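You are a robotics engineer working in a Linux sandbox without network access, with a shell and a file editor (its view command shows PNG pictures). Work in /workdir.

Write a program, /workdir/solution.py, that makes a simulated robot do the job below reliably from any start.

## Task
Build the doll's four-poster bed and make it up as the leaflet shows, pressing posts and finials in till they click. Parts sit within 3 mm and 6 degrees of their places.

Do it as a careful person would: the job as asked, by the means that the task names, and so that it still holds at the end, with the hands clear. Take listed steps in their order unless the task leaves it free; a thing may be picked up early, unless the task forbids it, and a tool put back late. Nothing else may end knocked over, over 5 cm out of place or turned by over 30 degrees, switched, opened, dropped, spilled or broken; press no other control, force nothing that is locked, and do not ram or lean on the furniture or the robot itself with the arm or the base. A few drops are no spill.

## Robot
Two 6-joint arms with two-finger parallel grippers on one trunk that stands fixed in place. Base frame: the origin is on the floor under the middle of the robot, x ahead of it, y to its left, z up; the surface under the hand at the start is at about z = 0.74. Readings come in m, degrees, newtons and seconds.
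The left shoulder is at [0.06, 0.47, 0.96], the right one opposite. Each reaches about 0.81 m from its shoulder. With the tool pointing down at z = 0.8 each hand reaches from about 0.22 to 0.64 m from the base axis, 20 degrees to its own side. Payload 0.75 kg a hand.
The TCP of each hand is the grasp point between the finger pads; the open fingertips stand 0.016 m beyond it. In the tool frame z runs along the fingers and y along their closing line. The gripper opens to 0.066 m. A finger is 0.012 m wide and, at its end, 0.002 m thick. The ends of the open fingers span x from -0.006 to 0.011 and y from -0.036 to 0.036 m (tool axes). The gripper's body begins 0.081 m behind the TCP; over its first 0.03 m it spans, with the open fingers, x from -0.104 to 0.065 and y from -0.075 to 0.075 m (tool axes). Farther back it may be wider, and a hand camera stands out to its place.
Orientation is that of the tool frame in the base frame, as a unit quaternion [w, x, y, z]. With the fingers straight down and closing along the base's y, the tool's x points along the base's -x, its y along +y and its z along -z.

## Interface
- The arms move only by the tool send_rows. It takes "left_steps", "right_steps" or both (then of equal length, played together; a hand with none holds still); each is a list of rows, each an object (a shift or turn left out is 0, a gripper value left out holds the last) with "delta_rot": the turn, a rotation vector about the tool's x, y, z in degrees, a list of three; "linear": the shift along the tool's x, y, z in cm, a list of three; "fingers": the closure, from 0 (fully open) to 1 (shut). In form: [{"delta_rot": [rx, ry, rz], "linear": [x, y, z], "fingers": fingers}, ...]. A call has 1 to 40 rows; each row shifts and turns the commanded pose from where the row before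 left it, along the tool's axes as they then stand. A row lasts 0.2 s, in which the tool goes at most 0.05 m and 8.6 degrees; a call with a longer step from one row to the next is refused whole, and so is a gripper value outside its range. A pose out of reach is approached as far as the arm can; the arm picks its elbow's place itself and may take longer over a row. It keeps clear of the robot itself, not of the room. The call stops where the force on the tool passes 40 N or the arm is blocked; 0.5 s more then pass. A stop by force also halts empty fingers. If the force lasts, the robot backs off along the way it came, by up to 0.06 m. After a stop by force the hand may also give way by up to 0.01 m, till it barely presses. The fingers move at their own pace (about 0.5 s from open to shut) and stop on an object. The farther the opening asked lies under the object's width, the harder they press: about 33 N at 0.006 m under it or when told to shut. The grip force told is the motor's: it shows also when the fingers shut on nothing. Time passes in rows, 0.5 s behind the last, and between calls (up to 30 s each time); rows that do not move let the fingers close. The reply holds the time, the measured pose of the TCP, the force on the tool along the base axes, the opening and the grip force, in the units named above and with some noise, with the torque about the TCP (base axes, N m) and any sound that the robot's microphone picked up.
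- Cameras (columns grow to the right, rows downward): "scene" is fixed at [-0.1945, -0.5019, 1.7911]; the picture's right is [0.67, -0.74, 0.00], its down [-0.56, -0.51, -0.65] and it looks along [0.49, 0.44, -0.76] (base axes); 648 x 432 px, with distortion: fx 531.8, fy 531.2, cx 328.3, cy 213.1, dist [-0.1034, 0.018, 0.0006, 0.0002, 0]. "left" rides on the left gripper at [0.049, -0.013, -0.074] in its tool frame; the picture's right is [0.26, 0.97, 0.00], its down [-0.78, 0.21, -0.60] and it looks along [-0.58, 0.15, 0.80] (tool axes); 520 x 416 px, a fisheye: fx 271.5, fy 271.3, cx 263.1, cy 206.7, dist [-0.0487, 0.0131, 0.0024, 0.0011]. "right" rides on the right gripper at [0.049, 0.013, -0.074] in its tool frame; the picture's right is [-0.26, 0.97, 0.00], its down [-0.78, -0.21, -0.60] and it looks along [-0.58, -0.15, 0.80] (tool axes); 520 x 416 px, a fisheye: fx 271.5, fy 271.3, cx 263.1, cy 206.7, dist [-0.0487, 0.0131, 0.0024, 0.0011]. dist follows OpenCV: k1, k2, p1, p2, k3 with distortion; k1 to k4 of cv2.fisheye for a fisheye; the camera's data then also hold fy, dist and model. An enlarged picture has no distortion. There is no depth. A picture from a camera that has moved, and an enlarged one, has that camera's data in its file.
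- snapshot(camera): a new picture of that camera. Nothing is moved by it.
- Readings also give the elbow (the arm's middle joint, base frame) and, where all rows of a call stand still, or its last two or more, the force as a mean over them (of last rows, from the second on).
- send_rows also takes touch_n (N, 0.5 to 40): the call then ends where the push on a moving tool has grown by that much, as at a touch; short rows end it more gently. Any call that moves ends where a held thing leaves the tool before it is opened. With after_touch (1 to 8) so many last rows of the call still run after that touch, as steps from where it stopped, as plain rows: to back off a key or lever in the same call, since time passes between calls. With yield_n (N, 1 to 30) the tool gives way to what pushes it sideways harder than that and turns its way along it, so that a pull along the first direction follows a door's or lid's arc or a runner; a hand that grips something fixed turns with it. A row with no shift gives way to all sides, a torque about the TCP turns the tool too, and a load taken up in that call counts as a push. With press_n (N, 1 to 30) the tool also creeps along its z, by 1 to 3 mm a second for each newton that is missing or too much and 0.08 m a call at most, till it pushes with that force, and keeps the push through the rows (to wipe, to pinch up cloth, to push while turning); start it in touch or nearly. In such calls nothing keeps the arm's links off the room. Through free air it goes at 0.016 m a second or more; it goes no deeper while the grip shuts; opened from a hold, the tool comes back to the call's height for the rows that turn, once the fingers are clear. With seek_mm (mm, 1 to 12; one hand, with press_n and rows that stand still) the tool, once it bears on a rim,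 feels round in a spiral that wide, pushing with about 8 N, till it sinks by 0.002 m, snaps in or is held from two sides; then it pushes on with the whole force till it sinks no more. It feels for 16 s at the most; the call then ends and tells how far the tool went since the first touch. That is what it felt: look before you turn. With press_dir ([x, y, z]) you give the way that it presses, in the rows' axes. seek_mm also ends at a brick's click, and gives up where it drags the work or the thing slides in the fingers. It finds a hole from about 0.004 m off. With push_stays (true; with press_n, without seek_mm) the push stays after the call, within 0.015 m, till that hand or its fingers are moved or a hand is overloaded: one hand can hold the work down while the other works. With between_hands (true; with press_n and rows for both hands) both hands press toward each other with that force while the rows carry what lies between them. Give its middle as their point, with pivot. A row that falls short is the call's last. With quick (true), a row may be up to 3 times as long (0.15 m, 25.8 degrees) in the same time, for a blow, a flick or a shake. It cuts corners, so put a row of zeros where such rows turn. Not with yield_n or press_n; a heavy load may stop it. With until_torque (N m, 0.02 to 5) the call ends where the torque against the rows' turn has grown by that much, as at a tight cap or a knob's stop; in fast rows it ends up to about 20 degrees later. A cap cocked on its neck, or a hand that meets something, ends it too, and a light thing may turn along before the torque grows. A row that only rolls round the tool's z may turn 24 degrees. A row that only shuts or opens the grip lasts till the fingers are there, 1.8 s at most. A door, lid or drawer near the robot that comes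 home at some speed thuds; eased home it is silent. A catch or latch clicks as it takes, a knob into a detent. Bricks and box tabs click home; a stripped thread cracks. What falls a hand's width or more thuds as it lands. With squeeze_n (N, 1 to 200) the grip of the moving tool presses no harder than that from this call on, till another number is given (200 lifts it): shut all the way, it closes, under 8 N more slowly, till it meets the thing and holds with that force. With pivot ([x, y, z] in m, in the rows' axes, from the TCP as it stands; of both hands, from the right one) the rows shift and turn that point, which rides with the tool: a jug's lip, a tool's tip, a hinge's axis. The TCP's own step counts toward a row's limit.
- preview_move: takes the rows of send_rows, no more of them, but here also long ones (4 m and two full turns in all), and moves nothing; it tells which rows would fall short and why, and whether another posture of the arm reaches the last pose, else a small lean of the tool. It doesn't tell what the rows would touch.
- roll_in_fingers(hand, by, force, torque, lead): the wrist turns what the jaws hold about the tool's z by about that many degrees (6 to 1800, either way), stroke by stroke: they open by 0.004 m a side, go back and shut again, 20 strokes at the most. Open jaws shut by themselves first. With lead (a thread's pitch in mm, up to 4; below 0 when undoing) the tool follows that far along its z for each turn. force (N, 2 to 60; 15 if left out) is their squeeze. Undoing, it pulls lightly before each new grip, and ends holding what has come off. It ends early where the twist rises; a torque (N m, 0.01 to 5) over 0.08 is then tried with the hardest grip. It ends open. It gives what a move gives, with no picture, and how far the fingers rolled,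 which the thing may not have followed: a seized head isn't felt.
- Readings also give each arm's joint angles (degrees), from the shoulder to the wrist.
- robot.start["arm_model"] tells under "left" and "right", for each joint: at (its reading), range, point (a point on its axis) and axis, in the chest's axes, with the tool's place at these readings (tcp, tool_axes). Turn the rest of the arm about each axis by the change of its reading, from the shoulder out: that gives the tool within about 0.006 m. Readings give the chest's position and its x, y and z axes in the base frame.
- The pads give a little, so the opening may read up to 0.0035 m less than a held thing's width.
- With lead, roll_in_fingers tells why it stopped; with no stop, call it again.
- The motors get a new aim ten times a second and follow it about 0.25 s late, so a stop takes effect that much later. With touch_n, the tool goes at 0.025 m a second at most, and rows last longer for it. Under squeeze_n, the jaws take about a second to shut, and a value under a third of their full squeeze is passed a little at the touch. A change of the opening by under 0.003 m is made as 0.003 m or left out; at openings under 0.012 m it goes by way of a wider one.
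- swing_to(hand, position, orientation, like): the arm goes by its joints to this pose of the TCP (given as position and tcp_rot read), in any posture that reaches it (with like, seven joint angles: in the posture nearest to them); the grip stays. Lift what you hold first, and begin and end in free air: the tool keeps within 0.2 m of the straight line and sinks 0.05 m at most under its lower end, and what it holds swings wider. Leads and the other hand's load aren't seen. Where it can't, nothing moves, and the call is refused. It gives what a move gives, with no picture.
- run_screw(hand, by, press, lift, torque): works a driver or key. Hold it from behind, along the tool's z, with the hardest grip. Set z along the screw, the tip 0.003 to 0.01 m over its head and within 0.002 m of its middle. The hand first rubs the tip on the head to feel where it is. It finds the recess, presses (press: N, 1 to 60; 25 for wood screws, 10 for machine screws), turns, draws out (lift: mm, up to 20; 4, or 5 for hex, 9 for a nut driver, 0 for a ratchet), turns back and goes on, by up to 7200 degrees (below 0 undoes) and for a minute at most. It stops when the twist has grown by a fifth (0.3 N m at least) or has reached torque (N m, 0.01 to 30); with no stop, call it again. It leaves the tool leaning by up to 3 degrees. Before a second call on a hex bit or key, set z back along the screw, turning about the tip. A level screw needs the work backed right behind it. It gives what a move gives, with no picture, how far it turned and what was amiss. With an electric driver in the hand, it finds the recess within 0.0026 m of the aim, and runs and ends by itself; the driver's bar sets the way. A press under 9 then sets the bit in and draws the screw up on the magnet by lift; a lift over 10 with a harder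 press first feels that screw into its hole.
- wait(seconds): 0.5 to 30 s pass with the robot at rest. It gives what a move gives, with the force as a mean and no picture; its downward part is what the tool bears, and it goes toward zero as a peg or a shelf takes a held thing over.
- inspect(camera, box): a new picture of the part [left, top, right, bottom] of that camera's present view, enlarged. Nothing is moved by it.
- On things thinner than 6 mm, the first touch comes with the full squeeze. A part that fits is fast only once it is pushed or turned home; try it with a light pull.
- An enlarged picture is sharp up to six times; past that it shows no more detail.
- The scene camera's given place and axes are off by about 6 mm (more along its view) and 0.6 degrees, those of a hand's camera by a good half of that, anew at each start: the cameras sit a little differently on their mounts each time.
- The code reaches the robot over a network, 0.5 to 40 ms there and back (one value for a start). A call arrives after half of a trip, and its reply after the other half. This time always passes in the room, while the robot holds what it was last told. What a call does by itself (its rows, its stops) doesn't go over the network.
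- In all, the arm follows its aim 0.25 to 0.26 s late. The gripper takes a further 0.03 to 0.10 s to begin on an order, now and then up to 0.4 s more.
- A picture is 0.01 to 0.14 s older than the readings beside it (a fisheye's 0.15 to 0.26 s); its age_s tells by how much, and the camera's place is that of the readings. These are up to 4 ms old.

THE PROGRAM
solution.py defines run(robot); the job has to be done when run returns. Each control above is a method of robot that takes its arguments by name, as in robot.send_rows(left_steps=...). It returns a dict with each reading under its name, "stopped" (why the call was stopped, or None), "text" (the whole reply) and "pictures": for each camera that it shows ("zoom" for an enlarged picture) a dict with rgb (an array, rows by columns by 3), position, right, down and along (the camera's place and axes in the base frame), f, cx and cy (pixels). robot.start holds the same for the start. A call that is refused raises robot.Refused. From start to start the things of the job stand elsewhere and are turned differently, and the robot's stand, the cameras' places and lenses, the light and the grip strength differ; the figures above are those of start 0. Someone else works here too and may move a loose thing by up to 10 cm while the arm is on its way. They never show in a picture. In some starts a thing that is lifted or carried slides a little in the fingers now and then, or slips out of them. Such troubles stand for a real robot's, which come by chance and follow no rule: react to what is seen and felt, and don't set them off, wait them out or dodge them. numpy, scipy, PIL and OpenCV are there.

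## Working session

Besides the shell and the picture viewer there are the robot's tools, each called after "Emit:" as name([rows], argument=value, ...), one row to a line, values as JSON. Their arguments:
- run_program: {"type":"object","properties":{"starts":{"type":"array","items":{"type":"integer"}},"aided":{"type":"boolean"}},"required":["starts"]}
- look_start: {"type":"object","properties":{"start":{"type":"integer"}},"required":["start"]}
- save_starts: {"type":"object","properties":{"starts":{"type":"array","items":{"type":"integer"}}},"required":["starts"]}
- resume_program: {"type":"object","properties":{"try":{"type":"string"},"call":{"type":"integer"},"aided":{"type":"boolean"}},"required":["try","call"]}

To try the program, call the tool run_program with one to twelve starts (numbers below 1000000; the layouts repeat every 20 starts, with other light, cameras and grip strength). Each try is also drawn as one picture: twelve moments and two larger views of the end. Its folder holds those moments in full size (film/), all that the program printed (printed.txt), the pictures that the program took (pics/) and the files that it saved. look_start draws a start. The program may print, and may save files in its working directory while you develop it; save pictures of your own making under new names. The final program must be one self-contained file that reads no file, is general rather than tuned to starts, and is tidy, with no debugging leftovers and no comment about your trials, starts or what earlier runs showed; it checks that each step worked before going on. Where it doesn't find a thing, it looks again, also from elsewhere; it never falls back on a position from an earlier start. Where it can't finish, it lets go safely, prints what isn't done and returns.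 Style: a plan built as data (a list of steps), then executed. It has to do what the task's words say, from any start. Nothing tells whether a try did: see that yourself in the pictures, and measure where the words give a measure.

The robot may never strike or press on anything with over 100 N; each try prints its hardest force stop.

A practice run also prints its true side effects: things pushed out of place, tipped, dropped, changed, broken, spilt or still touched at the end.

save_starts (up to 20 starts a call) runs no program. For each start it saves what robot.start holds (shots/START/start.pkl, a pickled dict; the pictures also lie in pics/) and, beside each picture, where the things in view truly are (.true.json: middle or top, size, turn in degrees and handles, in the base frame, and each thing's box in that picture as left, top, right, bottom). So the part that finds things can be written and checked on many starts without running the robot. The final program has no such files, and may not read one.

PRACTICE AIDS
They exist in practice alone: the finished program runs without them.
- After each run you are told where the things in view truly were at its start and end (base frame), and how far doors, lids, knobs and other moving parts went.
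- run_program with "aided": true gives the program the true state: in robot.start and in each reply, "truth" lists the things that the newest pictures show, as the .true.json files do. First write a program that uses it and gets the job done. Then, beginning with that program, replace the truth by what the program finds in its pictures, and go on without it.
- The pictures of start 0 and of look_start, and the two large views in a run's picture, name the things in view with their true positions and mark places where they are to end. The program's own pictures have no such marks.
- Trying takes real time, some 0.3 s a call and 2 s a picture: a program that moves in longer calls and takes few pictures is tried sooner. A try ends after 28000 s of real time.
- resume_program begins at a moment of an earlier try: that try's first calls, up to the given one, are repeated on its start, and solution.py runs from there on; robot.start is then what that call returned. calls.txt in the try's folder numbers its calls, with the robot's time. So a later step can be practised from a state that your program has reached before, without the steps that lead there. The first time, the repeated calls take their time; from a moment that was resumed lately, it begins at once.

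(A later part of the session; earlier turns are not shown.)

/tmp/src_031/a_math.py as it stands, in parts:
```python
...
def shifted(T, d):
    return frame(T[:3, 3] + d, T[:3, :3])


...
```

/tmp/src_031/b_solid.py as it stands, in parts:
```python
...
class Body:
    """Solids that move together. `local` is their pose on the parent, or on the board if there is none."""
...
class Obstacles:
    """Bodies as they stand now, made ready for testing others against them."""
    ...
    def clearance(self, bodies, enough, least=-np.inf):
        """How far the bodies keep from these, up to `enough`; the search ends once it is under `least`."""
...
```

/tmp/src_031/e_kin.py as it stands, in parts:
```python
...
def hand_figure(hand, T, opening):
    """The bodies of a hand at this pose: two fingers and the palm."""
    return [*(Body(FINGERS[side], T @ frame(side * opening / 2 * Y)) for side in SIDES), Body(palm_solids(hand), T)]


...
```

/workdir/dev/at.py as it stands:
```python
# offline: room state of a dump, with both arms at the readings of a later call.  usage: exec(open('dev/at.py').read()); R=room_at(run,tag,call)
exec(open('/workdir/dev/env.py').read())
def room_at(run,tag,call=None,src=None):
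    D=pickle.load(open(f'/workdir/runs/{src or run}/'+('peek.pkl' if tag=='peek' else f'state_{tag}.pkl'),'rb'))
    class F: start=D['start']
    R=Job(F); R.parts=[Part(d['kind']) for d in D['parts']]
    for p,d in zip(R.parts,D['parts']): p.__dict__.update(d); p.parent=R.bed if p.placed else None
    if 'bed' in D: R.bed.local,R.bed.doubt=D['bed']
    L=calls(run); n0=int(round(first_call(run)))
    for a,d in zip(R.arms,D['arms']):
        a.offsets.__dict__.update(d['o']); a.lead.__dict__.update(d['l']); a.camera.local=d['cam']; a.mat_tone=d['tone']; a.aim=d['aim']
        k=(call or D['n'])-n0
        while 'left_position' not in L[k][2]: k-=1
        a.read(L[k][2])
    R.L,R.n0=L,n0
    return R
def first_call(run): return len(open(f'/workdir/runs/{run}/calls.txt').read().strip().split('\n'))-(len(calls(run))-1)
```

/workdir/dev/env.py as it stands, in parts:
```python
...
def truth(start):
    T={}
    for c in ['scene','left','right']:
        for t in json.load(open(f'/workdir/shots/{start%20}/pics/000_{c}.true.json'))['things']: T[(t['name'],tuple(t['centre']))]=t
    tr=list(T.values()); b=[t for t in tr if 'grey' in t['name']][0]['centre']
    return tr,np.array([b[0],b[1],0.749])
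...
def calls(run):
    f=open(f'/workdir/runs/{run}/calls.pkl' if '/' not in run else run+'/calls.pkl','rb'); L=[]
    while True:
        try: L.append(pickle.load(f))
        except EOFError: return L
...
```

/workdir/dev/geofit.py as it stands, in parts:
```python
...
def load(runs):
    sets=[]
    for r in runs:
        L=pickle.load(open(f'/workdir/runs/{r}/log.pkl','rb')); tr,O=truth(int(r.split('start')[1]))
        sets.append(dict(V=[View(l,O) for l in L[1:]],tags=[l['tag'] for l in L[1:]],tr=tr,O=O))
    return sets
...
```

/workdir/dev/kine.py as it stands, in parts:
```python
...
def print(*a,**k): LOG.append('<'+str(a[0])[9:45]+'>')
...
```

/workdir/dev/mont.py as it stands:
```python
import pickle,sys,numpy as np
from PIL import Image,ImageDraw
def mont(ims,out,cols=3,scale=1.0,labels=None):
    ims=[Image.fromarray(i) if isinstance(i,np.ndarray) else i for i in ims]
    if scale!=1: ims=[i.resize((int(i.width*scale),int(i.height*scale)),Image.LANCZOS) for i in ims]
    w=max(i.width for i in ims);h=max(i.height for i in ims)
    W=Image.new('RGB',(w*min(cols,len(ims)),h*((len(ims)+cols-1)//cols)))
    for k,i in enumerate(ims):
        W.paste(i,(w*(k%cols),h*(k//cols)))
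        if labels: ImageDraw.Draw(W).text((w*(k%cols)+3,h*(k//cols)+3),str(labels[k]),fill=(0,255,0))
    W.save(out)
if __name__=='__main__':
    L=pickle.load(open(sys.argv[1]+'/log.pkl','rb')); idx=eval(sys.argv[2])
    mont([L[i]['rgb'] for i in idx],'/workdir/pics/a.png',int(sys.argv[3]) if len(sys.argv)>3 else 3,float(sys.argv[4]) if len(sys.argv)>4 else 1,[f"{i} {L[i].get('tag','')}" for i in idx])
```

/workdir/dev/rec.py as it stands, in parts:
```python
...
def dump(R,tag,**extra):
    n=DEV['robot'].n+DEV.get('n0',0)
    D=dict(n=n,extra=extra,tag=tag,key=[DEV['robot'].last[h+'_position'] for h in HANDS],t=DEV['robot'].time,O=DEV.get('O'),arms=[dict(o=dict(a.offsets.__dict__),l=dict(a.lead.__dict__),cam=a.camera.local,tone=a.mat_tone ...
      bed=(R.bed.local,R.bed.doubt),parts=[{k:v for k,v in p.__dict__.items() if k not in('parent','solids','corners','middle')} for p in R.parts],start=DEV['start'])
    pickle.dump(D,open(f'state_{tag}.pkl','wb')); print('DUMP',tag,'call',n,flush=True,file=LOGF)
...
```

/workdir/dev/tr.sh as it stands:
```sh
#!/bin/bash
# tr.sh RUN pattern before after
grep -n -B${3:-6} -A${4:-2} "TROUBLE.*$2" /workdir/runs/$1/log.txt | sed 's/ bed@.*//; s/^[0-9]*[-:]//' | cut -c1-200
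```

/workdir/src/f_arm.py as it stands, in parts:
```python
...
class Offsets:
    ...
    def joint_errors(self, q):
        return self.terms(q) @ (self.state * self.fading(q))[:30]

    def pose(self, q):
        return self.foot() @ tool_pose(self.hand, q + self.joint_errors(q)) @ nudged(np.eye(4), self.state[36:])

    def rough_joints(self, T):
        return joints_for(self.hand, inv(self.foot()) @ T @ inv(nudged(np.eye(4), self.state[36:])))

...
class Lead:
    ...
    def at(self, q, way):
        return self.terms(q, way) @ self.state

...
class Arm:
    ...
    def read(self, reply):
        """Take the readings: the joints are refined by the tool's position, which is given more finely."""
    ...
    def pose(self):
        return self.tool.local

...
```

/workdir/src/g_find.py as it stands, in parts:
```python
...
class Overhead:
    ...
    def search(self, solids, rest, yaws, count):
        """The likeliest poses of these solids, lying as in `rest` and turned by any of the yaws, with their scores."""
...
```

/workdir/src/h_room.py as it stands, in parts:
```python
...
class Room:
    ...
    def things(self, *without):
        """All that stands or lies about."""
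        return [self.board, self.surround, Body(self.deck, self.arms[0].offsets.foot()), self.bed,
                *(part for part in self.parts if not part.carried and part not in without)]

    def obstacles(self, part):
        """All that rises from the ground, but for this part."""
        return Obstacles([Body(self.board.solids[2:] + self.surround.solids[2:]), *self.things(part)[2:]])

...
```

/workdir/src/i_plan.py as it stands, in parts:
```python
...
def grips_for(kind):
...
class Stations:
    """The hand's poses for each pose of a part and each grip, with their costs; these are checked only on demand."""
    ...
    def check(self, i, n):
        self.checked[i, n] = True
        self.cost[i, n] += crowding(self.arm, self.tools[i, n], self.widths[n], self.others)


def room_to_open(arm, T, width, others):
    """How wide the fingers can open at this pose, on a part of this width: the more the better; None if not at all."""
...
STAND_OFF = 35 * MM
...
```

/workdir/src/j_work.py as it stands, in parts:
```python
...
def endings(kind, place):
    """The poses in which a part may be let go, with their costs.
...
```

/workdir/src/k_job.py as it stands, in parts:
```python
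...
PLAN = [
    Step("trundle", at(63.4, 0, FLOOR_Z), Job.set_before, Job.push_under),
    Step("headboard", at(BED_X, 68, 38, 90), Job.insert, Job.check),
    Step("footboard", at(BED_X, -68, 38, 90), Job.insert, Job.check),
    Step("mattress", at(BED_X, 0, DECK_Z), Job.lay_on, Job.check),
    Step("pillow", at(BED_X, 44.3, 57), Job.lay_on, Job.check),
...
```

```bash
cd /workdir; export OMP_NUM_THREADS=1; cat > /tmp/t.py <<'EOF'
exec(open('/workdir/dev/env.py').read())
import re
rows=[]
for d in sorted(glob.glob('/workdir/runs/03[12]_*')):
    f=open(d+'/calls.pkl','rb'); Q={}; k=-1; last=None
    while True:
        try: n,a,r=pickle.load(f)
        except EOFError: break
        k+=1
        if isinstance(r,dict) and n=='send_rows':
            h='left' if 'left_steps' in a else 'right'; last=(h,np.delete(r[h+'_joint angles'],2))
        Q[k]=last
    kind=None
    for l in open(d+'/log.txt'):
        m=re.search(r'(\w+)@',l)
        if m and ('examined' in l or 'in hand' in l): kind=m.group(1)
        m=re.match(r'\[(\d+) \d+\] (settled|gripped|over top) ([\d.]+)mm',l)
        if m: rows.append((os.path.basename(d),int(m.group(1)),m.group(2),kind,float(m.group(3)),*Q[int(m.group(1))][1]))
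pickle.dump(rows,open('/tmp/rows.pkl','wb'))
E=np.array([r[7] for r in rows]); M=np.array([r[4] for r in rows]); W=np.array([r[9] for r in rows]); S=np.array([r[6] for r in rows])
for lo,hi in ((0,22),(22,26),(26,30),(30,35),(35,40),(40,50),(50,70),(70,200)):
    i=(E>=lo)&(E<hi); print('elbow',lo,hi,i.sum(),M[i].mean().round(2) if i.any() else '',M[i].max() if i.any() else '')
for lo,hi in ((0,14),(14,20),(20,30),(30,60),(60,100),(100,130)):
    i=(W>=lo)&(W<hi); print('wrist',lo,hi,i.sum(),M[i].mean().round(2) if i.any() else '',M[i].max() if i.any() else '')
for lo,hi in ((-90,40),(40,55),(55,62),(62,66),(66,70),(70,80)):
    i=(S>=lo)&(S<hi); print('shoulder',lo,hi,i.sum(),M[i].mean().round(2) if i.any() else '',M[i].max() if i.any() else '')
for r in rows:
    if r[7]<33: print(r[:5],np.round(r[5:]))
EOF
python3 /tmp/t.py; grep -h "mattress\|TROUBLE\|plan\|settled\|brought\|gripped" runs/032_start78/log.txt | sed -n '/examined.*mattress/,$p' | sed 's/ bed@.*//' | cut -c1-200 | head -50
```

```text
elbow 0 22 0  
elbow 22 26 1 2.8 2.8
elbow 26 30 2 1.1 1.3
elbow 30 35 10 0.9 3.1
elbow 35 40 38 0.87 2.8
elbow 40 50 115 0.81 2.7
elbow 50 70 378 0.68 3.1
elbow 70 200 376 0.64 1.7
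wrist 0 14 0  
wrist 14 20 2 1.35 2.1
wrist 20 30 67 0.79 2.6
wrist 30 60 501 0.68 3.1
wrist 60 100 349 0.69 3.1
wrist 100 130 1 0.9 0.9
shoulder -90 40 128 0.67 1.7
shoulder 40 55 627 0.67 3.1
shoulder 55 62 134 0.78 2.6
shoulder 62 66 29 0.76 2.7
shoulder 66 70 2 1.95 2.8
shoulder 70 80 0  
('031_start8', 937, 'settled', 'canopy', 1.3) [ 36.  60.  28.  32.  71. 121.]
('032_start65', 544, 'settled', 'post', 2.8) [ 38.  66.  25.  25.  41. 150.]
('032_start66', 298, 'gripped', 'pillow', 0.9) [ 34.  65.  28.  15.  71. -59.]
('032_start79', 569, 'settled', 'post', 0.4) [  47.   63.   31.  -21.   38. -152.]
[203 321] examined 0.79 mattress@[ 17.  179.9   9.3] yaw114.8 tilt0.4 (true [ 17 180   9] 115 0)
[203 321] plan left 0.62 False 30 30
[207 331] seen 0.85 mattress@[ 17.  180.5   8.9] yaw114.7 tilt0.2 (true [ 17 180   9] 115 0)
[210 334] seen 0.77 mattress@[ 17.  180.5   8.9] yaw114.7 tilt0.2 (true [ 17 180   9] 115 0)
[212 337] gripped 0.4mm 55.9mm 56.0mm
[215 340] in hand 0.61 mattress@[ 15.9 181.1  30.7] yaw115.0 tilt0.9 (true [ 16 181  32] 115 0)
[220 360] in hand 0.80 mattress@[-80.9  41.   24.5] yaw-0.3 tilt0.9 (true [-81  41  25] 0 1)
[221 362] brought [1.6 0.4 1.2] [ 0.02 -0.3   0.03] [-1.1  0.   0.3]
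[229 377] examined 0.60 mattress@[-79.4  40.7   9.6] yaw0.3 tilt0.6 (true [-79  41   9] 0 0)
[229 377] plan right 9.17 True 40 42
[234 401] seen 0.67 mattress@[-78.9  41.1   9.2] yaw0.2 tilt0.3 (true [-79  41   9] 0 0)
[237 404] seen 0.65 mattress@[-78.9  41.1   9.2] yaw0.2 tilt0.2 (true [-79  41   9] 0 0)
[240 409] gripped 0.9mm 55.9mm 56.0mm
[243 411] in hand 0.64 mattress@[-80.8  41.   30.9] yaw0.4 tilt0.5 (true [-81  41  31] 0 1)
[249 423] in hand 0.47 mattress@[71.6  1.9 82.3] yaw-0.5 tilt17.3 (true [71  1 82] 0 20)
[258 432] align 0.48 [2.8 2.5 7.7] [-1.14  1.17  0.84] changed [-0.   0.1  0.3] [-0.24  0.55 -0.22] mattress@[74.   2.8 76.9] yaw1.3 tilt18.9 (true [73  2 77] 2 22)
[261 438] TROUBLE something is in the right hand's way
[266 446] in hand 0.47 mattress@[-77.6 -40.7  26.4] yaw0.1 tilt2.7 (true [-78 -41  26] 1 4)
[267 449] brought [1.4 0.2 1.6] [ 0.17 -0.51 -0.12] [-3.3 -3.   3.2]
[278 474] examined 0.59 mattress@[-82.6 -41.   26.7] yaw0.5 tilt0.9 (true [-79 -40   9] 0 0)
[278 474] plan right 11.81 True 50 51
[282 490] seen 0.34 mattress@[-82.5 -41.   26.4] yaw0.6 tilt1.4 (true [-79 -40   9] 0 0)
[285 493] seen 0.27 mattress@[-82.4 -41.   26.4] yaw0.6 tilt1.5 (true [-79 -40   9] 0 0)
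[288 500] gripped 0.5mm 0.0mm 56.0mm
[288 500] TROUBLE the mattress is not in the fingers
[297 514] examined 0.52 mattress@[-83.  -40.8  26.6] yaw0.5 tilt0.1 (true [-79 -40   9] 0 0)
[297 514] plan right 0.47 False 30 30
[302 537] seen 0.24 mattress@[-82.7 -41.2  26.3] yaw-179.5 tilt0.2 (true [-79 -40   9] 0 0)
[305 540] seen 0.0mm mattress@[-82.6 -41.2  26.3] yaw-179.5 tilt0.2 (true [-79 -40   9] 0 0)
[305 540] TROUBLE the mattress is not where it was
[314 554] examined 0.57 mattress@[-81.  -34.6  26.2] yaw-179.4 tilt2.1 (true [-79 -40   9] 0 0)
[314 554] plan right 14.01 True 41 42
[318 567] seen 0.28 mattress@[-81.3 -34.8  26.3] yaw0.1 tilt1.9 (true [-79 -40   9] 0 0)
[321 570] seen 0.13 mattress@[-81.3 -34.8  26.3] yaw0.1 tilt1.9 (true [-79 -40   9] 0 0)
[321 570] TROUBLE the mattress is not where it was
[330 583] examined 0.58 mattress@[-82.6 -40.3  26.8] yaw0.4 tilt0.3 (true [-79 -40   9] 0 0)
[330 583] plan left 1.55 False 40 40
[334 598] seen 0.12 mattress@[-81.9 -40.4  26.6] yaw0.5 tilt0.3 (true [-79 -40   9] 0 0)
[334 598] TROUBLE the mattress is not where it was
[340 612] examined 0.51 mattress@[-82.9 -50.   26.9] yaw0.4 tilt1.2 (true [-79 -40   9] 0 0)
[340 612] plan right 2.11 False 20 21
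[345 632] seen 55.6mm mattress@[-82.9 -50.2  26.8] yaw-179.6 tilt1.2 (true [-79 -40   9] 0 0)
[345 632] TROUBLE the mattress is not where it was
[351 642] examined 0.56 mattress@[-78.  -50.9  25.2] yaw-179.3 tilt3.7 (true [-79 -40   9] 0 0)
[351 642] plan right 2.44 False 11 10
[355 655] seen 0.0mm mattress@[-78.  -50.9  25.1] yaw-179.3 tilt3.7 (true [-79 -40   9] 0 0)
[355 655] TROUBLE the mattress is not where it was
[361 666] examined 0.65 mattress@[-76.2 -53.1  22.9] yaw-179.6 tilt2.4 (true [-79 -40   9] 0 0)
[361 666] plan left 2.79 False 40 40
[365 677] seen 0.30 mattress@[-76.1 -52.7  22.5] yaw-180.0 tilt2.3 (true [-79 -40   9] 0 0)
```

```bash
cd /workdir; for s in 62 65 66 71 77 79; do echo == $s; grep -h "mattress\|plan\|settled\|brought" runs/032_start$s/log.txt | sed -n '/examined.*mattress/,/examined.*pillow/p' | grep -v "seen\|in hand\|surveyed\|DUMP" | sed 's/ bed@\(.*\) yaw.*(true \(\[.*\]\).*/ bed \1 \2/' | cut -c1-210 | head -16; done; python3 - <<'EOF'
exec(open('/workdir/dev/env.py').read())
print([(k,tuple(truth(k)[1][:2].round(2))) for k in range(20)])
EOF
```

```text
== 62
[242 361] examined 0.65 mattress@[-56.9 233.3   9.6] yaw-2.4 tilt0.5 (true [-57 233   9] 178 0)
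[242 361] plan left 3.17 True 41 40
[272 416] align 0.68 [-0.1  0.4 -0.1] [ 0.74 -0.17 -0.01] changed [ 0.1 -0.1 -0.1] [-0.19 -0.3   0.08] mattress@[73.2  0.9 62. ] yaw-179.8 tilt4.2 (true [73  1 62] 180 4) bed [53.   0.6 25. ] [53  1 25]
[273 420] settled 0.5mm [0.1 0.2 8.3] [ 0.78 -0.09 -0.02]
[274 421] brought [-0.1  1.8 -0.7] [-0.11  0.53  0.39] [ 2.  -1.   4.9]
[279 426] check 0.88 [-1.2  2.4  0.1] [-0.08 -0.2   0.44] mattress@[73.9  2.9 48.2] yaw-179.4 tilt0.2 (true [74  3 48] 181 0) bed [54.1  0.4 25. ] [54  1 25]
[279 426] TROUBLE the mattress does not sit right
[288 444] examined 0.62 mattress@[73.6  2.8 48.5] yaw-179.5 tilt0.5 (true [74  3 48] 181 0)
[291 446] check 0.71 [-1.1  2.5  0.3] [-0.37 -3.12  0.65] mattress@[73.5  2.7 48.4] yaw-179.1 tilt3.1 (true [74  3 48] 181 0) bed [54.   0.1 25. ] [54  1 25]
[291 446] TROUBLE the mattress does not sit right
[297 461] examined 0.78 mattress@[73.9  2.7 48.3] yaw-179.3 tilt0.5 (true [74  3 48] 181 0)
[300 463] check 0.79 [-1.3  0.8 -0.2] [1.12 0.28 0.66] mattress@[73.8  1.3 47.9] yaw-179.1 tilt1.2 (true [74  3 48] 181 0) bed [54.   0.6 25. ] [54  1 25]
[306 474] plan left 3.01 True 9 21
[341 534] settled 0.8mm [ 0.2 -0.2  1.2] [ 0.64  1.04 -0.11]
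[352 547] plan left 2.38 True 40 40
[380 607] settled 0.6mm [-0.3  0.4  1. ] [ 0.54  0.24 -0.15]
== 65
[201 333] examined 0.71 mattress@[130.9 335.3   9.5] yaw54.5 tilt0.5 (true [131 335   9] 55 0)
[201 333] plan left 0.36 False 20 20
[217 367] brought [0.4 0.7 0.5] [-0.06  0.12 -0.08] [ 0.2 -1.6  1.8]
[225 382] examined 0.69 mattress@[-80.1  41.7   9.6] yaw-179.5 tilt0.6 (true [-80  42   9] 1 0)
[225 382] plan right 3.94 True 21 23
[256 441] align 0.58 [-0.5  1.4  0.1] [0.7  1.19 0.38] changed [-0.1  0.3  0.1] [1.03 0.25 0.07] mattress@[71.2  1.4 67.6] yaw-179.7 tilt14.8 (true [71  2 67] 1 18) bed [54.1  0.1 25. ] [54  0 25]
[257 444] settled 0.6mm [ 0.3 -0.4  8.8] [0.06 0.71 0.22]
[258 446] brought [1.1 0.9 1.6] [ 0.14 -0.19 -0.06] [0.2 0.2 6.3]
[263 449] check 0.83 [ 1.2  1.2 -0.9] [-0.35  3.51  0.09] mattress@[76.8  1.3 47.2] yaw-179.8 tilt3.5 (true [76  1 48] 0 0) bed [54.   0.1 25. ] [54  0 25]
[263 449] TROUBLE the mattress does not sit right
[269 468] examined 0.65 mattress@[76.5  1.6 49.1] yaw-179.9 tilt2.6 (true [76  1 48] 0 0)
[272 471] check 0.58 [ 0.5  2.  -0. ] [-0.35  3.59  0.05] mattress@[76.2  1.9 48.1] yaw-179.9 tilt3.6 (true [76  1 48] 0 0) bed [54.1 -0.2 25. ] [54  0 25]
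[278 481] plan left 0.11 False 0 0
[295 513] brought [ 1.6 -0.8  1.4] [-0.04 -0.11  0.04] [-0.1 -0.8  1. ]
[303 522] plan right 2.35 True 40 40
[335 569] settled 0.8mm [ 0.4  0.5 -0.1] [-0.27 -0.58 -0.55]
== 66
[189 293] examined 0.59 mattress@[-30.3 207.2  11.6] yaw-1.2 tilt3.2 (true [-30 205   9] 0 0)
[189 293] plan left 3.86 True 29 31
[217 357] align 0.72 [-0.8  0.1 -1.4] [ 0.04  0.18 -0.15] changed [-0.3  0.1 -0.3] [-0.09 -0.08  0.08] mattress@[70.9 -0.1 66. ] yaw-0.3 tilt15.8 (true [71 -1 66] 180 16) bed [54.3 -0.1 25. ] [54  0 25]
[221 364] settled 0.6mm [0.6 0.1 8.6] [ 0.03 -0.04  0.09]
[222 365] brought [0.6 2.1 1. ] [0.09 0.12 0.14] [-0.8  2.2  2. ]
[227 368] check 0.70 [ 0.4  2.  -0.3] [-0.42  0.42 -0.43] mattress@[75.8  1.9 47.8] yaw-0.5 tilt0.6 (true [76  1 48] 180 0) bed [54.3 -0.1 25. ] [54  0 25]
[227 368] TROUBLE the mattress does not sit right
[233 384] examined 0.75 mattress@[75.1  2.5 48. ] yaw-0.3 tilt2.3 (true [76  1 48] 180 0)
[233 384] TROUBLE no grip brings the mattress to its place
[239 423] examined 0.77 mattress@[75.7  1.7 48.2] yaw-0.3 tilt0.3 (true [76  1 48] 180 0)
[242 425] check 0.77 [ 0.2  2.1 -0.3] [-0.53  0.42 -0.61] mattress@[75.7  1.9 47.8] yaw-0.7 tilt0.7 (true [76  1 48] 180 0) bed [54.4 -0.2 25. ] [54  0 25]
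[248 439] plan left 3.33 True 20 21
[276 488] settled 0.6mm [ 0.4 -0.2 -0. ] [ 0.44  0.33 -0.14]
[287 501] plan left 8.20 False 21 21
[305 545] brought [-1.2 -1.2  1.2] [-0.21  0.3  -0.13] [-2.5  0.1  9.3]
[313 555] plan left 3.47 True 21 25
== 71
[195 309] examined 0.73 mattress@[-46.8 240.3   9.2] yaw19.3 tilt0.2 (true [-47 240   9] 199 0)
[195 309] plan left 2.78 True 30 30
[221 355] align 0.55 [ 0.   0.5 -1.2] [ 0.59  1.22 -0.49] changed [0.1 0.3 0.1] [ 0.57  0.5  -0.19] mattress@[73.2  0.5 62.8] yaw-0.8 tilt6.8 (true [73  1 63] -1 9) bed [53.5  0.1 25. ] [53  0 25]
[227 363] settled 0.4mm [0.1 0.1 8.7] [ 0.68  0.29 -0.05]
[228 365] brought [-0.2  0.1  1.4] [-0.02  0.2   0.1 ] [-1.6  1.1  2.5]
[233 368] check 0.78 [-0.6 -0.2 -1. ] [0.05 4.59 0.  ] mattress@[74.1 -0.2 47. ] yaw-0.3 tilt4.6 (true [74  0 48] 0 0) bed [53.   0.1 25. ] [53  1 25]
[233 368] TROUBLE the mattress does not sit right
[239 380] examined 0.81 mattress@[76.5 -1.4 46.4] yaw-0.1 tilt1.3 (true [74  0 48] 0 0)
[239 380] TROUBLE no grip brings the mattress to its place
[245 422] examined 0.82 mattress@[74.2  1.  48.9] yaw-0.2 tilt3.4 (true [74  0 48] 0 0)
[248 424] check 0.74 [-0.2  0.4  0.4] [0.09 2.13 0.02] mattress@[74.3  0.5 48.5] yaw-0.3 tilt2.1 (true [74  0 48] 0 0) bed [53.1  0.3 25. ] [53  1 25]
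[254 440] plan left 2.70 True 10 13
[284 497] settled 0.7mm [0.2 0.2 1.9] [0.44 0.26 0.04]
[295 510] plan left 2.66 True 20 23
[314 567] plan left 3.78 True 10 22
[340 622] settled 0.6mm [-0.   0.5  1.4] [ 0.29  0.11 -0.05]
== 77
[189 294] examined 0.69 mattress@[-41.2 387.1   9.2] yaw15.0 tilt0.3 (true [-41 387   9] 15 0)
[189 294] plan left 2.12 True 40 40
[214 349] align 0.74 [-1.   0.2 -1.2] [ 0.33  0.18 -0.59] changed [-0.8  0.1 -1.7] [ 0.01 -0.21 -0.07] mattress@[74.2 -0.2 60.9] yaw-0.4 tilt3.8 (true [74  0 61] 180 5) bed [54.9 -0.4 25. ] [55  0 25]
[221 356] align 0.75 [ 0.5  0.3 -1.2] [ 0.04 -0.09  0.27] changed [0.2 0.3 0.1] [-0.01 -0.17  0.  ] mattress@[75.6 -0.1 60.8] yaw0.5 tilt4.1 (true [76  0 61] 181 5) bed [54.8 -0.5 25. ] [55  0 25]
[222 360] settled 0.7mm [0.3 0.6 8.7] [ 0.28 -0.34 -0.09]
[223 362] brought [ 0.8 -1.   1.1] [-0.23 -0.22  0.13] [-1.7  0.6  0.5]
[228 365] check 0.87 [ 0.9 -1.7 -0.4] [0.32 0.82 0.3 ] mattress@[76.9 -2.2 47.7] yaw0.5 tilt0.9 (true [77 -2 48] 181 0) bed [54.9 -0.5 25. ] [55  0 25]
[228 365] TROUBLE the mattress does not sit right
[234 385] examined 0.61 mattress@[76.6 -2.1 48.6] yaw0.3 tilt0.6 (true [77 -2 48] 181 0)
[237 387] check 0.66 [-0.2 -0.8  0.7] [0.29 0.49 0.33] mattress@[75.6 -1.3 48.8] yaw0.5 tilt0.6 (true [77 -2 48] 181 0) bed@[54.8 -0.6 25. ] yaw0.2 tilt0.0
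[243 398] plan left 1.60 True 20 20
[273 440] settled 0.5mm [ 0.2 -0.2  0. ] [ 0.51  0.25 -0.18]
[284 453] plan left 1.30 True 40 40
[322 525] settled 0.5mm [ 0.3 -0.   0.8] [0.53 0.46 0.08]
[333 540] plan right 0.56 True 50 50
[353 575] brought [ 0.4 -0.7 -2.7] [-0.11 -0.11 -0.07] [2.1 3.9 0.2]
== 79
[191 322] examined 0.73 mattress@[-55.8 243.1   9.5] yaw-2.5 tilt0.5 (true [-56 243   9] 177 0)
[191 322] plan left 0.26 False 10 10
[207 358] brought [0.5 1.1 0.6] [-0.04 -0.08  0.16] [-2.2  3.2  1.6]
[215 375] examined 0.72 mattress@[-80.   40.6   9.8] yaw0.2 tilt1.1 (true [-80  41   9] 0 0)
[215 375] plan right 3.98 True 21 23
[245 434] align 0.68 [0.1 2.  2.9] [1.11 1.85 0.98] changed [-0.5  0.7  0.7] [1.61 1.04 0.47] mattress@[72.7  2.5 70.4] yaw0.3 tilt14.2 (true [73  3 71] 1 19) bed [55.   0.9 25. ] [55  1 25]
[250 440] align 0.76 [0.  0.6 0.3] [0.24 1.22 0.33] changed [-0.2  0.2  0.1] [ 0.48  0.55 -0.03] mattress@[72.6  1.1 67.8] yaw-0.1 tilt14.8 (true [72  2 68] 0 20) bed [55.   0.8 25. ] [55  1 25]
[253 445] settled 0.6mm [ 0.4 -0.3  8.5] [0.05 0.4  0.18]
[254 447] brought [-0.3  0.9  3.8] [ 0.26 -0.04  0.02] [-0.2 -1.2  1. ]
[259 450] check 0.89 [ 1.1  1.5 -0.5] [ 0.04  3.29 -0.14] mattress@[77.5  2.4 47.6] yaw-0.5 tilt3.3 (true [77  2 48] -1 0) bed [54.9  1.1 25. ] [55  1 25]
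[259 450] TROUBLE the mattress does not sit right
[265 463] examined 0.76 mattress@[77.7  3.1 48.4] yaw-1.0 tilt2.6 (true [77  2 48] -1 0)
[265 463] plan right 5.40 False 39 40
[282 509] brought [ 0.5 -1.2  0.9] [-0.01  0.27 -0.22] [-1.  -1.2  4. ]
[290 520] examined 0.70 mattress@[   0.4 -200.3    9.3] yaw-120.3 tilt0.3 (true [   1 -201    9] 240 0)
[290 520] plan right 4.18 True 30 31
[(0, (np.float64(0.5), np.float64(0.07))), (1, (np.float64(0.45), np.float64(0.02))), (2, (np.float64(0.45), np.float64(-0.03))), (3, (np.float64(0.45), np.float64(0.02))), (4, (np.float64(0.5), np.float64(0.02))), (5, (np.float64(0.5), np.float64(-0.03))), (6, (np.float64(0.5), np.float64(0.02))), (7, (np.float64(0.45), np.float64(-0.08))), (8, (np.float64(0.5), np.float64(0.02))), (9, (np.float64(0.45), np.float64(0.02))), (10, (np.float64(0.5), np.float64(-0.03))), (11, (np.float64(0.5), np.float64(0.07))), (12, (np.float64(0.45), np.float64(0.02))), (13, (np.float64(0.55), np.float64(-0.08))), (14, (np.float64(0.5), np.float64(0.07))), (15, (np.float64(0.45), np.float64(-0.03))), (16, (np.float64(0.45), np.float64(0.02))), (17, (np.float64(0.45), np.float64(0.02))), (18, (np.float64(0.55), np.float64(-0.03))), (19, (np.float64(0.5), np.float64(-0.03)))]
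```

```bash
cd /workdir; export OMP_NUM_THREADS=1 OPENBLAS_NUM_THREADS=1; cat > /tmp/t.py <<'EOF'
exec(open('/workdir/dev/at.py').read())
np.set_printoptions(precision=0,suppress=True)
def note(*a): pass
for run in ('032_start78','031_start13','032_start79'):
    R=room_at(run,'03_footboard'); part=[p for p in R.parts if p.kind=='mattress'][0]; g=grips_for('mattress')
    if run[-2:]=='78':
        for k in (249,258,261): 
            while 'right_joint angles' not in R.L[k][2]: k-=1
            print(k,np.delete(R.L[k][2]['right_joint angles'],2))
    E=endings('mattress',R.bed.pose@PLAN[3].place)
    for arm in R.arms:
        S=Stations(R,arm,part,*zip(*E),g); q=np.degrees(arm.offsets.rough_joints(S.tools)-arm.offsets.joint_errors(arm.q)); tot=S.cost+g.costs
        idx=np.argwhere(np.isfinite(tot)); idx=idx[np.argsort(tot[tuple(idx.T)])]; out=0
        print(run,arm.hand,len(idx),'errors',np.degrees(arm.offsets.joint_errors(arm.q)))
        for i,n in idx[:120:2]:
            c0=tot[i,n]; S.check(i,n); c=S.cost[i,n]+g.costs[n]
            if np.isfinite(c) or out<3:
                print('  ',round(c0,1),round(c,1),'lean',E[i][1]*10,'grip',g.poses[n][:3,3]*1e3,'z',(S.tools[i,n][:3,2]*100),q[i,n]); out+=1
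            if out>9: break
EOF
python3 /tmp/t.py
```

```text
247 [ 27.  66.  31.  36.  59. -86.]
256 [ 27.  67.  30.  36.  59. -88.]
261 [ 27.  68.  26.  36.  62. -89.]
032_start78 left 26 errors [1. 0. 0. 1. 0. 0.]
   5.2 inf lean 20.0 grip [-1. 43. 22.] z [ 34. -64. -69.] [-34.  65.  41. -36.  36. -98.]
   5.2 inf lean 20.0 grip [  2. -37.  18.] z [ 41. -63. -66.] [-35.  63.  45. -36.  29. -97.]
   5.6 inf lean 20.0 grip [-1. 38. 26.] z [ 34. -64. -69.] [-35.  64.  40. -34.  36.  80.]
032_start78 right 218 errors [ 2. -0.  0. -1. -2.  1.]
   3.8 inf lean 20.0 grip [  0. -41.  20.] z [ 26.  64. -72.] [27. 62. 45. 41. 47. 87.]
   3.9 inf lean 20.0 grip [ 1. 13. 22.] z [ 34.  64. -69.] [31. 62. 46. 40. 39. 89.]
   3.9 inf lean 20.0 grip [ 0. 40. 22.] z [ 30.  50. -81.] [ 30.  63.  39.  23.  51. 103.]
031_start13 left 0 errors [-1.  0. -0. -1.  0. -1.]
031_start13 right 842 errors [-2. -0.  1.  0. -1. -2.]
   2.5 inf lean 16.0 grip [ 0. 11. 20.] z [ 21.  64. -74.] [26. 61. 48. 41. 48. 89.]
   2.5 inf lean 16.0 grip [  0. -10.  22.] z [ 24.  50. -83.] [ 29.  61.  42.  24.  52. 105.]
   2.5 inf lean 12.0 grip [  0. -11.  20.] z [ 16.  64. -75.] [26. 64. 40. 39. 54. 94.]
032_start79 left 542 errors [ 1.  0. -0.  2.  2. -1.]
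   2.8 inf lean 12.0 grip [ 0. 28. 19.] z [ 13. -77. -63.] [-32.  63.  47. -57.  43. -85.]
   2.9 inf lean 8.0 grip [ 0. 43. 19.] z [  9. -77. -64.] [-31.  63.  47. -56.  47. -87.]
   2.9 inf lean 16.0 grip [  0. -13.  19.] z [ 18. -77. -62.] [-34.  63.  47. -56.  39. -83.]
032_start79 right 1390 errors [ 1.  0. -0. -1.  2.  0.]
   1.5 inf lean 4.0 grip [ 0. 13. 19.] z [  4.  77. -64.] [29. 62. 50. 56. 50. 86.]
   1.5 inf lean 4.0 grip [  0. -11.  20.] z [  5.  64. -76.] [ 31.  62.  43.  40.  53. 101.]
   1.5 inf lean 8.0 grip [  0. -11.  20.] z [ 11.  64. -76.] [32. 59. 50. 41. 48. 97.]
```

```bash
cd /workdir; export OMP_NUM_THREADS=1 OPENBLAS_NUM_THREADS=1; cat > /tmp/t.py <<'EOF'
exec(open('/workdir/dev/at.py').read())
np.set_printoptions(precision=0,suppress=True)
def note(*a): pass
def why(R,arm,part,T,w):
    others=R.obstacles(part); wide=room_to_open(arm,T,w,others)
    out=[]
    names=['furn','deck','bed']+[p.kind for p in R.things(part)[4:]]; B=[Body(R.board.solids[2:]+R.surround.solids[2:]),*R.things(part)[2:]]
    for shift,op,tag in [(0*Z,wide or w+.0045,'at'),(.025*Z,w,'up'),(-STAND_OFF*T[:3,2],wide or w+.0045,'back')]:
        F=hand_figure(arm.hand,shifted(T,shift),op)
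        for nm,b in zip(names,B):
            o=Obstacles([b])
            for lab,f,m in (('fing',F[:2],.0005),('palm',F[2:],.0035)):
                c=o.clearance(f,m)
                if c<m: out.append(f'{tag}:{lab}-{nm}{c*1e3:.0f}')
    return out
for run in ('032_start78','032_start79'):
    R=room_at(run,'03_footboard'); part=[p for p in R.parts if p.kind=='mattress'][0]; g=grips_for('mattress')
    E=endings('mattress',R.bed.pose@PLAN[3].place); arm=R.arms[1]
    S=Stations(R,arm,part,*zip(*E),g); q=np.degrees(arm.offsets.rough_joints(S.tools)-arm.offsets.joint_errors(arm.q)); tot=S.cost+g.costs
    idx=np.argwhere(np.isfinite(tot)); idx=idx[np.argsort(tot[tuple(idx.T)])]; out=0; good=0; print(run)
    for i,n in idx[:400:2]:
        c0=tot[i,n]; S.check(i,n); c=S.cost[i,n]+g.costs[n]
        if np.isfinite(c) or out<8:
            print('  ',round(c0,1),round(c,1),'lean',E[i][1]*10,'grip',g.poses[n][:3,3]*1e3,'z',(S.tools[i,n][:3,2]*100),q[i,n],why(R,arm,part,S.tools[i,n],g.widths[n])[:4]); out+=1; good+=np.isfinite(c)
        if good>5: break
EOF
python3 /tmp/t.py
```

```text
032_start78
   3.8 inf lean 20.0 grip [  0. -41.  20.] z [ 26.  64. -72.] [27. 62. 45. 41. 47. 87.] ['at:fing-bed-1']
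   3.9 inf lean 20.0 grip [ 1. 13. 22.] z [ 34.  64. -69.] [31. 62. 46. 40. 39. 89.] ['at:fing-bed-1']
   3.9 inf lean 20.0 grip [ 0. 40. 22.] z [ 30.  50. -81.] [ 30.  63.  39.  23.  51. 103.] ['at:fing-bed-1']
   3.9 inf lean 16.0 grip [ 1. 28. 22.] z [ 29.  64. -71.] [29. 63. 44. 40. 44. 91.] ['at:fing-bed-1']
   4.0 inf lean 20.0 grip [  0. -26.  20.] z [ 26.  64. -72.] [29. 64. 40. 39. 48. 90.] ['at:fing-bed-1', 'at:palm-post-3', 'up:palm-post-2']
   4.0 inf lean 20.0 grip [ 1. 28. 22.] z [ 34.  64. -69.] [30. 60. 50. 43. 38. 85.] ['at:fing-bed-1']
   4.0 inf lean 12.0 grip [ -1. -43.  22.] z [ 24.  64. -73.] [27. 63. 42. 40. 49. 93.] ['at:fing-bed-1']
   4.0 inf lean 20.0 grip [ -1. -26.  24.] z [ 38.  50. -78.] [ 33.  61.  45.  21.  42. 106.] ['at:fing-bed-1']
   7.4 8.3 lean 20.0 grip [-1. 38. 26.] z [ 18.  64. -75.] [ 27.  67.  33.  37.  57. -88.] []
   7.7 9.3 lean 20.0 grip [-1. 40. 25.] z [ 14.  76. -63.] [  24.   67.   37.   53.   56. -102.] []
032_start79
   1.5 inf lean 4.0 grip [ 0. 13. 19.] z [  4.  77. -64.] [29. 62. 50. 56. 50. 86.] ['at:fing-bed-0', 'at:palm-post-12', 'up:palm-post-12', 'back:palm-post-9']
   1.5 inf lean 4.0 grip [  0. -11.  20.] z [  5.  64. -76.] [ 31.  62.  43.  40.  53. 101.] ['at:fing-bed-0', 'at:palm-post-10', 'up:palm-post-11', 'back:palm-post-7']
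   1.5 inf lean 8.0 grip [  0. -11.  20.] z [ 11.  64. -76.] [32. 59. 50. 41. 48. 97.] ['at:fing-bed-1', 'at:palm-post-7', 'up:palm-post-8', 'back:palm-post-4']
   1.6 inf lean 0.0 grip [ 0. 28. 19.] z [ -0.  77. -64.] [27. 62. 49. 56. 54. 89.] ['at:fing-bed-0', 'at:palm-post-13', 'up:palm-post-14', 'back:palm-post-1']
   1.6 inf lean 4.0 grip [  0. -26.  20.] z [  5.  64. -76.] [30. 60. 48. 42. 52. 98.] ['at:fing-bed-0', 'at:palm-post-10', 'up:palm-post-11', 'back:palm-post0']
   1.6 inf lean 8.0 grip [  0. -13.  19.] z [  9.  77. -64.] [29. 59. 55. 58. 46. 81.] ['at:fing-bed-1', 'at:palm-post-11', 'up:palm-post-11', 'back:palm-post-5']
   1.6 inf lean 0.0 grip [ 0. 26. 20.] z [ -0.  64. -77.] [ 29.  64.  41.  41.  58. 103.] ['at:fing-bed-0', 'at:palm-post-14', 'up:palm-post-14', 'back:palm-post2']
   1.6 inf lean 4.0 grip [ 0. 28. 19.] z [  4.  77. -64.] [27. 60. 54. 58. 50. 84.] ['at:fing-bed-0', 'at:palm-post-12', 'up:palm-post-11', 'back:palm-post0']
```

```bash
cd /workdir; dev/tr.sh 032_start72 "did not click" 16 32 | cut -c1-190; dev/tr.sh 032_start72 "finial is not" 3 6;  dev/tr.sh 032_start70 "finial is not" 3 6; dev/tr.sh 032_start66 "pillow does" 8 12; dev/tr.sh 032_start71 "quilt" 3 3
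```

```text
[388 638] in hand 0.61 post@[  95.1 -221.6   84.5] yaw-45.0 tilt0.8 (true [  96 -222   82] 0 0)
[396 665] in hand 0.89 post@[112.4  69.4 123.3] yaw59.2 tilt0.6 (true [112  69 123] 105 0)
[397 668] brought [-0.6 -0.4 -4.9] [-0.2   0.02 -0.05] [0.8 2.4 2. ]
[406 675] align 0.77 [ 0.2 -0.1 -1.1] [ 0.01 -0.31 -0.37] changed [0.2 1.  0.3] [ 0.4  -0.09  0.  ] post@[111.   67.9 109.7] yaw59.5 tilt0.3 (true [111  67 109] 105 0)
[415 684] align 0.75 [0.6 1.1 1.3] [ 0.55 -0.82 -0.43] changed [0.3 2.3 1.2] [ 1.   -0.37  0.16] post@[110.8  68.6 112. ] yaw59.4 tilt1.0 (true [111  68 112] 104 1)
[424 692] align 0.71 [ 1.1 -0.2  1.3] [ 0.35 -0.91 -0.42] changed [0.4 0.7 0.2] [ 0.52 -0.23  0.07] post@[111.2  67.6 112.1] yaw59.4 tilt1.0 (true [111  67 112] 104 1)
[433 701] align 0.77 [0.7 1.1 0.5] [ 0.78 -0.96 -0.73] changed [0.1 0.1 0.1] [ 0.16 -0.25  0.07] post@[110.8  68.4 111.3] yaw59.0 tilt1.2 (true [111  67 111] 104 1)
[434 704] settled 0.5mm [-0.1 -0.4  1.3] [ 0.42 -1.08 -0.38]
[435 705] brought [0.4 0.4 2.4] [ 0.26 -0.38 -0.04] [0.5 0.8 0.2]
[438 706] entered? 0.72 [ 0.4  0.4 -3.3] [ 0.73 -0.37  0.16] post@[111.1  67.9 105.4] yaw59.9 tilt0.8 (true [111  67 105] 104 1)
[439 709] brought [0.4 0.1 2.5] [ 0.01 -0.02 -0.15] [-0.8 -0.8  1. ]
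[442 713] press plan left 0.26 70
[450 738] there 0.32 post@[111.2  68.9 107.4] yaw60.0 tilt1.2 (true [111  68  99] 98 0)
[452 741] over top 0.5mm
[453 744] pressed 8 [-2.5  1.4 -6.3] [-0.46  1.13  0.18] [-0.3  0.2  1.8] 0.0mm post@[111.2  68.9 107.4] yaw60.0 tilt1.2 (true [111  68  99] 98 0)
[454 746] pressed 13 [-2.8  2.4 -8.1] [-0.12  1.17  0.3 ] [-1.9  2.2  7.9] 0.0mm post@[111.2  68.9 107.4] yaw60.0 tilt1.2 (true [111  68  99] 98 1)
[456 749] TROUBLE the post did not click
[462 762] examined 0.30 post@[111.5  68.2 104.4] yaw60.3 tilt1.7 (true [111  68  99] 98 0)
[472 799] examined 0.15 post@[112.8   0.6  50.6] yaw-89.4 tilt101.8 (true [111  68  99] 98 0)
[489 867] examined 0.33 post@[34.5  3.1 51.9] yaw-90.9 tilt79.3 (true [111  68  99] 98 0)
[539 1065] examined 49.0mm post@[135.6   9.9  21.1] yaw71.1 tilt90.8 (true [110  65 100] 146 4)
[560 1150] TROUBLE the post is nowhere to be seen
[566 1162] examined 0.84 post@[110.7  68.2  99.2] yaw0.1 tilt0.2 (true [111  68  99] 172 0)
[566 1162] press plan left 0.26 70
[573 1180] there 0.69 post@[110.4  68.   99.1] yaw-0.0 tilt0.2 (true [111  68  99] 172 0)
[574 1184] over top 0.9mm
[575 1186] pressed 8 [-0.4  0.4  0.6] [ 0.26 -0.08  0.01] [ 1.2 -0.9  7.5] 0.0mm post@[110.4  68.   99.1] yaw-0.0 tilt0.2 (true [111  68  99] 172 0)
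[576 1188] pressed 13 [-0.9  0.5  0.2] [ 0.32 -0.05 -0.12] [-0.9  0.7 11.3] 0.0mm post@[110.4  68.   99.1] yaw-0.0 tilt0.2 (true [110  68  99] 172 1)
[577 1190] pressed 18 [-0.   2.1 -0.2] [ 0.32 -0.22 -0.2 ] [-1.1  0.6 16. ] 0.0mm post@[110.4  68.   99.1] yaw-0.0 tilt0.2 (true [111  68  98] 172 1)
  [578 1191.9] heard: snap
[578 1192] pressed 24 [ 0.   2.  -1.9] [ 0.48 -0.16  0.09] [ 0.3 -1.1 22.6] 0.0mm post@[110.4  68.   99.1] yaw-0.0 tilt0.2 (true [111  68  98] 172 0)
DUMP 08_post call 580
[580 1194] real 4272 cpu 358
[586 1205] examined 0.69 post@[  94.8 -280.3   59.4] yaw-0.0 tilt0.1 (true [  95 -281   59] 0 0)
[586 1205] plan right 0.54 True 50 50
[591 1219] seen 0.38 post@[  94.7 -280.7   59.7] yaw-59.8 tilt0.2 (true [  95 -281   59] 0 0)
[594 1222] seen 0.36 post@[  94.6 -280.6   59.9] yaw-59.7 tilt0.3 (true [  95 -281   59] 0 0)
[597 1226] gripped 0.3mm 9.3mm 10.0mm
[600 1228] in hand 0.62 post@[  93.2 -280.4   85.2] yaw-59.3 tilt0.9 (true [  94 -281   83] 0 0)
[607 1247] in hand 0.77 post@[ 39.  -66.5 119.8] yaw104.4 tilt0.7 (true [ 40 -67 120] 164 1)
[608 1250] brought [4.  2.1 4.5] [ 0.67 -1.04  0.  ] [-0.3 -0.1  1.4]
[617 1257] align 0.66 [3.  0.9 0.3] [ 0.33 -1.13 -0.22] changed [-0.1  0.1 -0. ] [-0.18 -0.12 -0.08] post@[ 40.5 -67.2 111.1] yaw104.7 tilt1.2 (true [ 41 -68 111] 164 1)
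[623 1266] settled 1.5mm [1.1 0.9 0.9] [ 0.82 -0.93 -0.97]
[624 1267] brought [-0.8 -0.1 -1.4] [ 0.18 -0.28  0.1 ] [-3.8 -2.4  0.5]
[627 1268] entered? 0.64 [-0.5 -0.5 -7. ] [-0.22 -0.48 -0.26] post@[ 37.7 -68.3 101.7] yaw104.7 tilt0.5 (true [ 38 -69 102] 164 0)
[628 1272] brought [1.3 1.4 2.2] [ 0.32 -0.09 -0.42] [-0.5 -1.2  3.4]
[631 1276] press plan right 0.24 70
[638 1284] there 0.82 post@[ 38.3 -67.7  99. ] yaw104.1 tilt0.1 (true [ 39 -68  99] 166 0)
[640 1289] over top 0.2mm
[931 1808] examined 0.39 finial@[ 144.2 -396.9    3.4] yaw97.7 tilt113.5 (true [ 145 -396    1] 15 134)
[931 1808] plan right 1.71 True 45 70
[935 1828] seen 0.20 finial@[ 144.6 -397.     3.3] yaw75.2 tilt113.8 (true [ 145 -396    1] 15 134)
[935 1828] TROUBLE the finial is not where it was
[941 1837] examined 0.54 finial@[ 144.8 -395.7    1.9] yaw92.5 tilt133.6 (true [ 145 -396    1] 15 134)
[941 1837] plan right 1.73 False 35 16
[945 1862] seen 0.59 finial@[ 145.  -395.7    1.9] yaw103.2 tilt133.6 (true [ 145 -396    1] 15 134)
[948 1865] seen 0.60 finial@[ 145.  -395.8    2. ] yaw103.6 tilt133.6 (true [ 145 -396    1] 15 134)
[953 1871] gripped 1.4mm 10.4mm 11.8mm
[956 1873] in hand 0.70 finial@[ 140.9 -396.6   24.4] yaw104.4 tilt135.8 (true [ 140 -396   22] 17 134)
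[753 1344] examined 0.79 finial@[-118.7    4.7    6.6] yaw-65.8 tilt90.1 (true [-118    4    6] 121 90)
[753 1344] plan left 1.18 True 20 70
[758 1358] seen 0.0mm finial@[-118.7    4.7    6.6] yaw-59.1 tilt90.1 (true [-140  -56    6] -58 90)
[758 1358] TROUBLE the finial is not where it was
[764 1374] examined 0.0mm finial@[-118.8    4.7    6.6] yaw-59.2 tilt90.1 (true [-140  -56    6] -58 90)
[774 1403] examined 0.73 finial@[-139.8  -56.1    6.3] yaw-59.7 tilt90.2 (true [-140  -56    6] -58 90)
[774 1403] plan right 1.75 True 30 60
[778 1410] seen 0.81 finial@[-140.   -56.     6.2] yaw-57.5 tilt90.4 (true [-140  -56    6] -58 90)
[781 1413] seen 0.81 finial@[-140.1  -56.     6.2] yaw-56.0 tilt90.5 (true [-140  -56    6] -58 90)
[783 1415] gripped 0.9mm 10.4mm 11.8mm
[252 456] seen 0.82 pillow@[  5.8 369.4   6.6] yaw-23.8 tilt0.2 (true [  6 369   6] 156 0)
[255 459] seen 0.75 pillow@[  5.9 369.4   6.5] yaw-23.9 tilt0.4 (true [  6 369   6] 156 0)
[257 462] gripped 0.6mm 42.9mm 44.0mm
[260 465] in hand 0.91 pillow@[  7.  369.4  32.8] yaw-24.4 tilt0.8 (true [  7 369  32] 156 0)
[266 476] in hand 0.60 pillow@[75.6 41.1 84. ] yaw-0.2 tilt8.5 (true [76 41 84] 180 8)
[275 485] align 0.53 [ 1.  -0.5  0.7] [0.29 0.15 0.21] changed [-0.  -0.   0.4] [-0.13 -0.15  0.13] pillow@[75.5 43.5 70.7] yaw-0.0 tilt7.9 (true [76 44 70] 180 8)
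[276 488] settled 0.6mm [ 0.4 -0.2 -0. ] [ 0.44  0.33 -0.14]
[281 492] check 0.46 [-2.3 -0.6  0.6] [ 0.33 -0.48 -1.23] pillow@[73.3 43.4 63.6] yaw-1.5 tilt0.6 (true [72 44 63] 178 0)
[281 492] TROUBLE the pillow does not sit right
[287 501] examined 0.59 pillow@[71.9 43.9 62.8] yaw-2.8 tilt1.0 (true [72 44 63] 178 0)
[287 501] plan left 8.20 False 21 21
[291 523] seen 0.60 pillow@[71.6 43.6 63.5] yaw-2.8 tilt1.2 (true [72 44 63] 178 0)
[294 527] seen 0.55 pillow@[71.6 43.7 63.5] yaw-2.8 tilt1.2 (true [72 44 63] 178 0)
[298 532] gripped 0.9mm 42.9mm 44.0mm
[301 535] in hand 0.42 pillow@[71.7 44.4 90.2] yaw-2.9 tilt0.4 (true [72 44 89] 177 0)
[304 543] in hand 0.71 pillow@[-39.2 319.7  18. ] yaw90.3 tilt0.8 (true [-39 319  17] -90 0)
[305 545] brought [-1.2 -1.2  1.2] [-0.21  0.3  -0.13] [-2.5  0.1  9.3]
[313 555] examined 0.53 pillow@[-40.2 318.5   6. ] yaw90.0 tilt0.1 (true [-41 319   6] -90 0)
[313 555] plan left 3.47 True 21 25
[317 568] seen 0.71 pillow@[-40.3 318.6   6.1] yaw90.1 tilt0.1 (true [-41 319   6] -90 0)
[320 571] seen 0.75 pillow@[-40.3 318.6   6.2] yaw90.1 tilt0.2 (true [-41 319   6] -90 0)
[295 510] examined 0.58 quilt@[100.  169.5   4.8] yaw75.7 tilt0.4 (true [100 169   4] 76 0)
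[295 510] plan left 2.66 True 20 23
[299 525] seen 30.3mm quilt@[ 99.9 169.6   4.9] yaw75.7 tilt0.4 (true [ 79 248   4] 73 0)
[299 525] TROUBLE the quilt is not where it was
[305 535] examined 54.6mm quilt@[107.3 168.9   4.5] yaw81.2 tilt0.0 (true [ 79 248   4] 73 0)
[314 567] examined 0.50 quilt@[ 79.2 247.7   5.6] yaw73.3 tilt0.9 (true [ 79 248   4] 73 0)
[314 567] plan left 3.78 True 10 22
```

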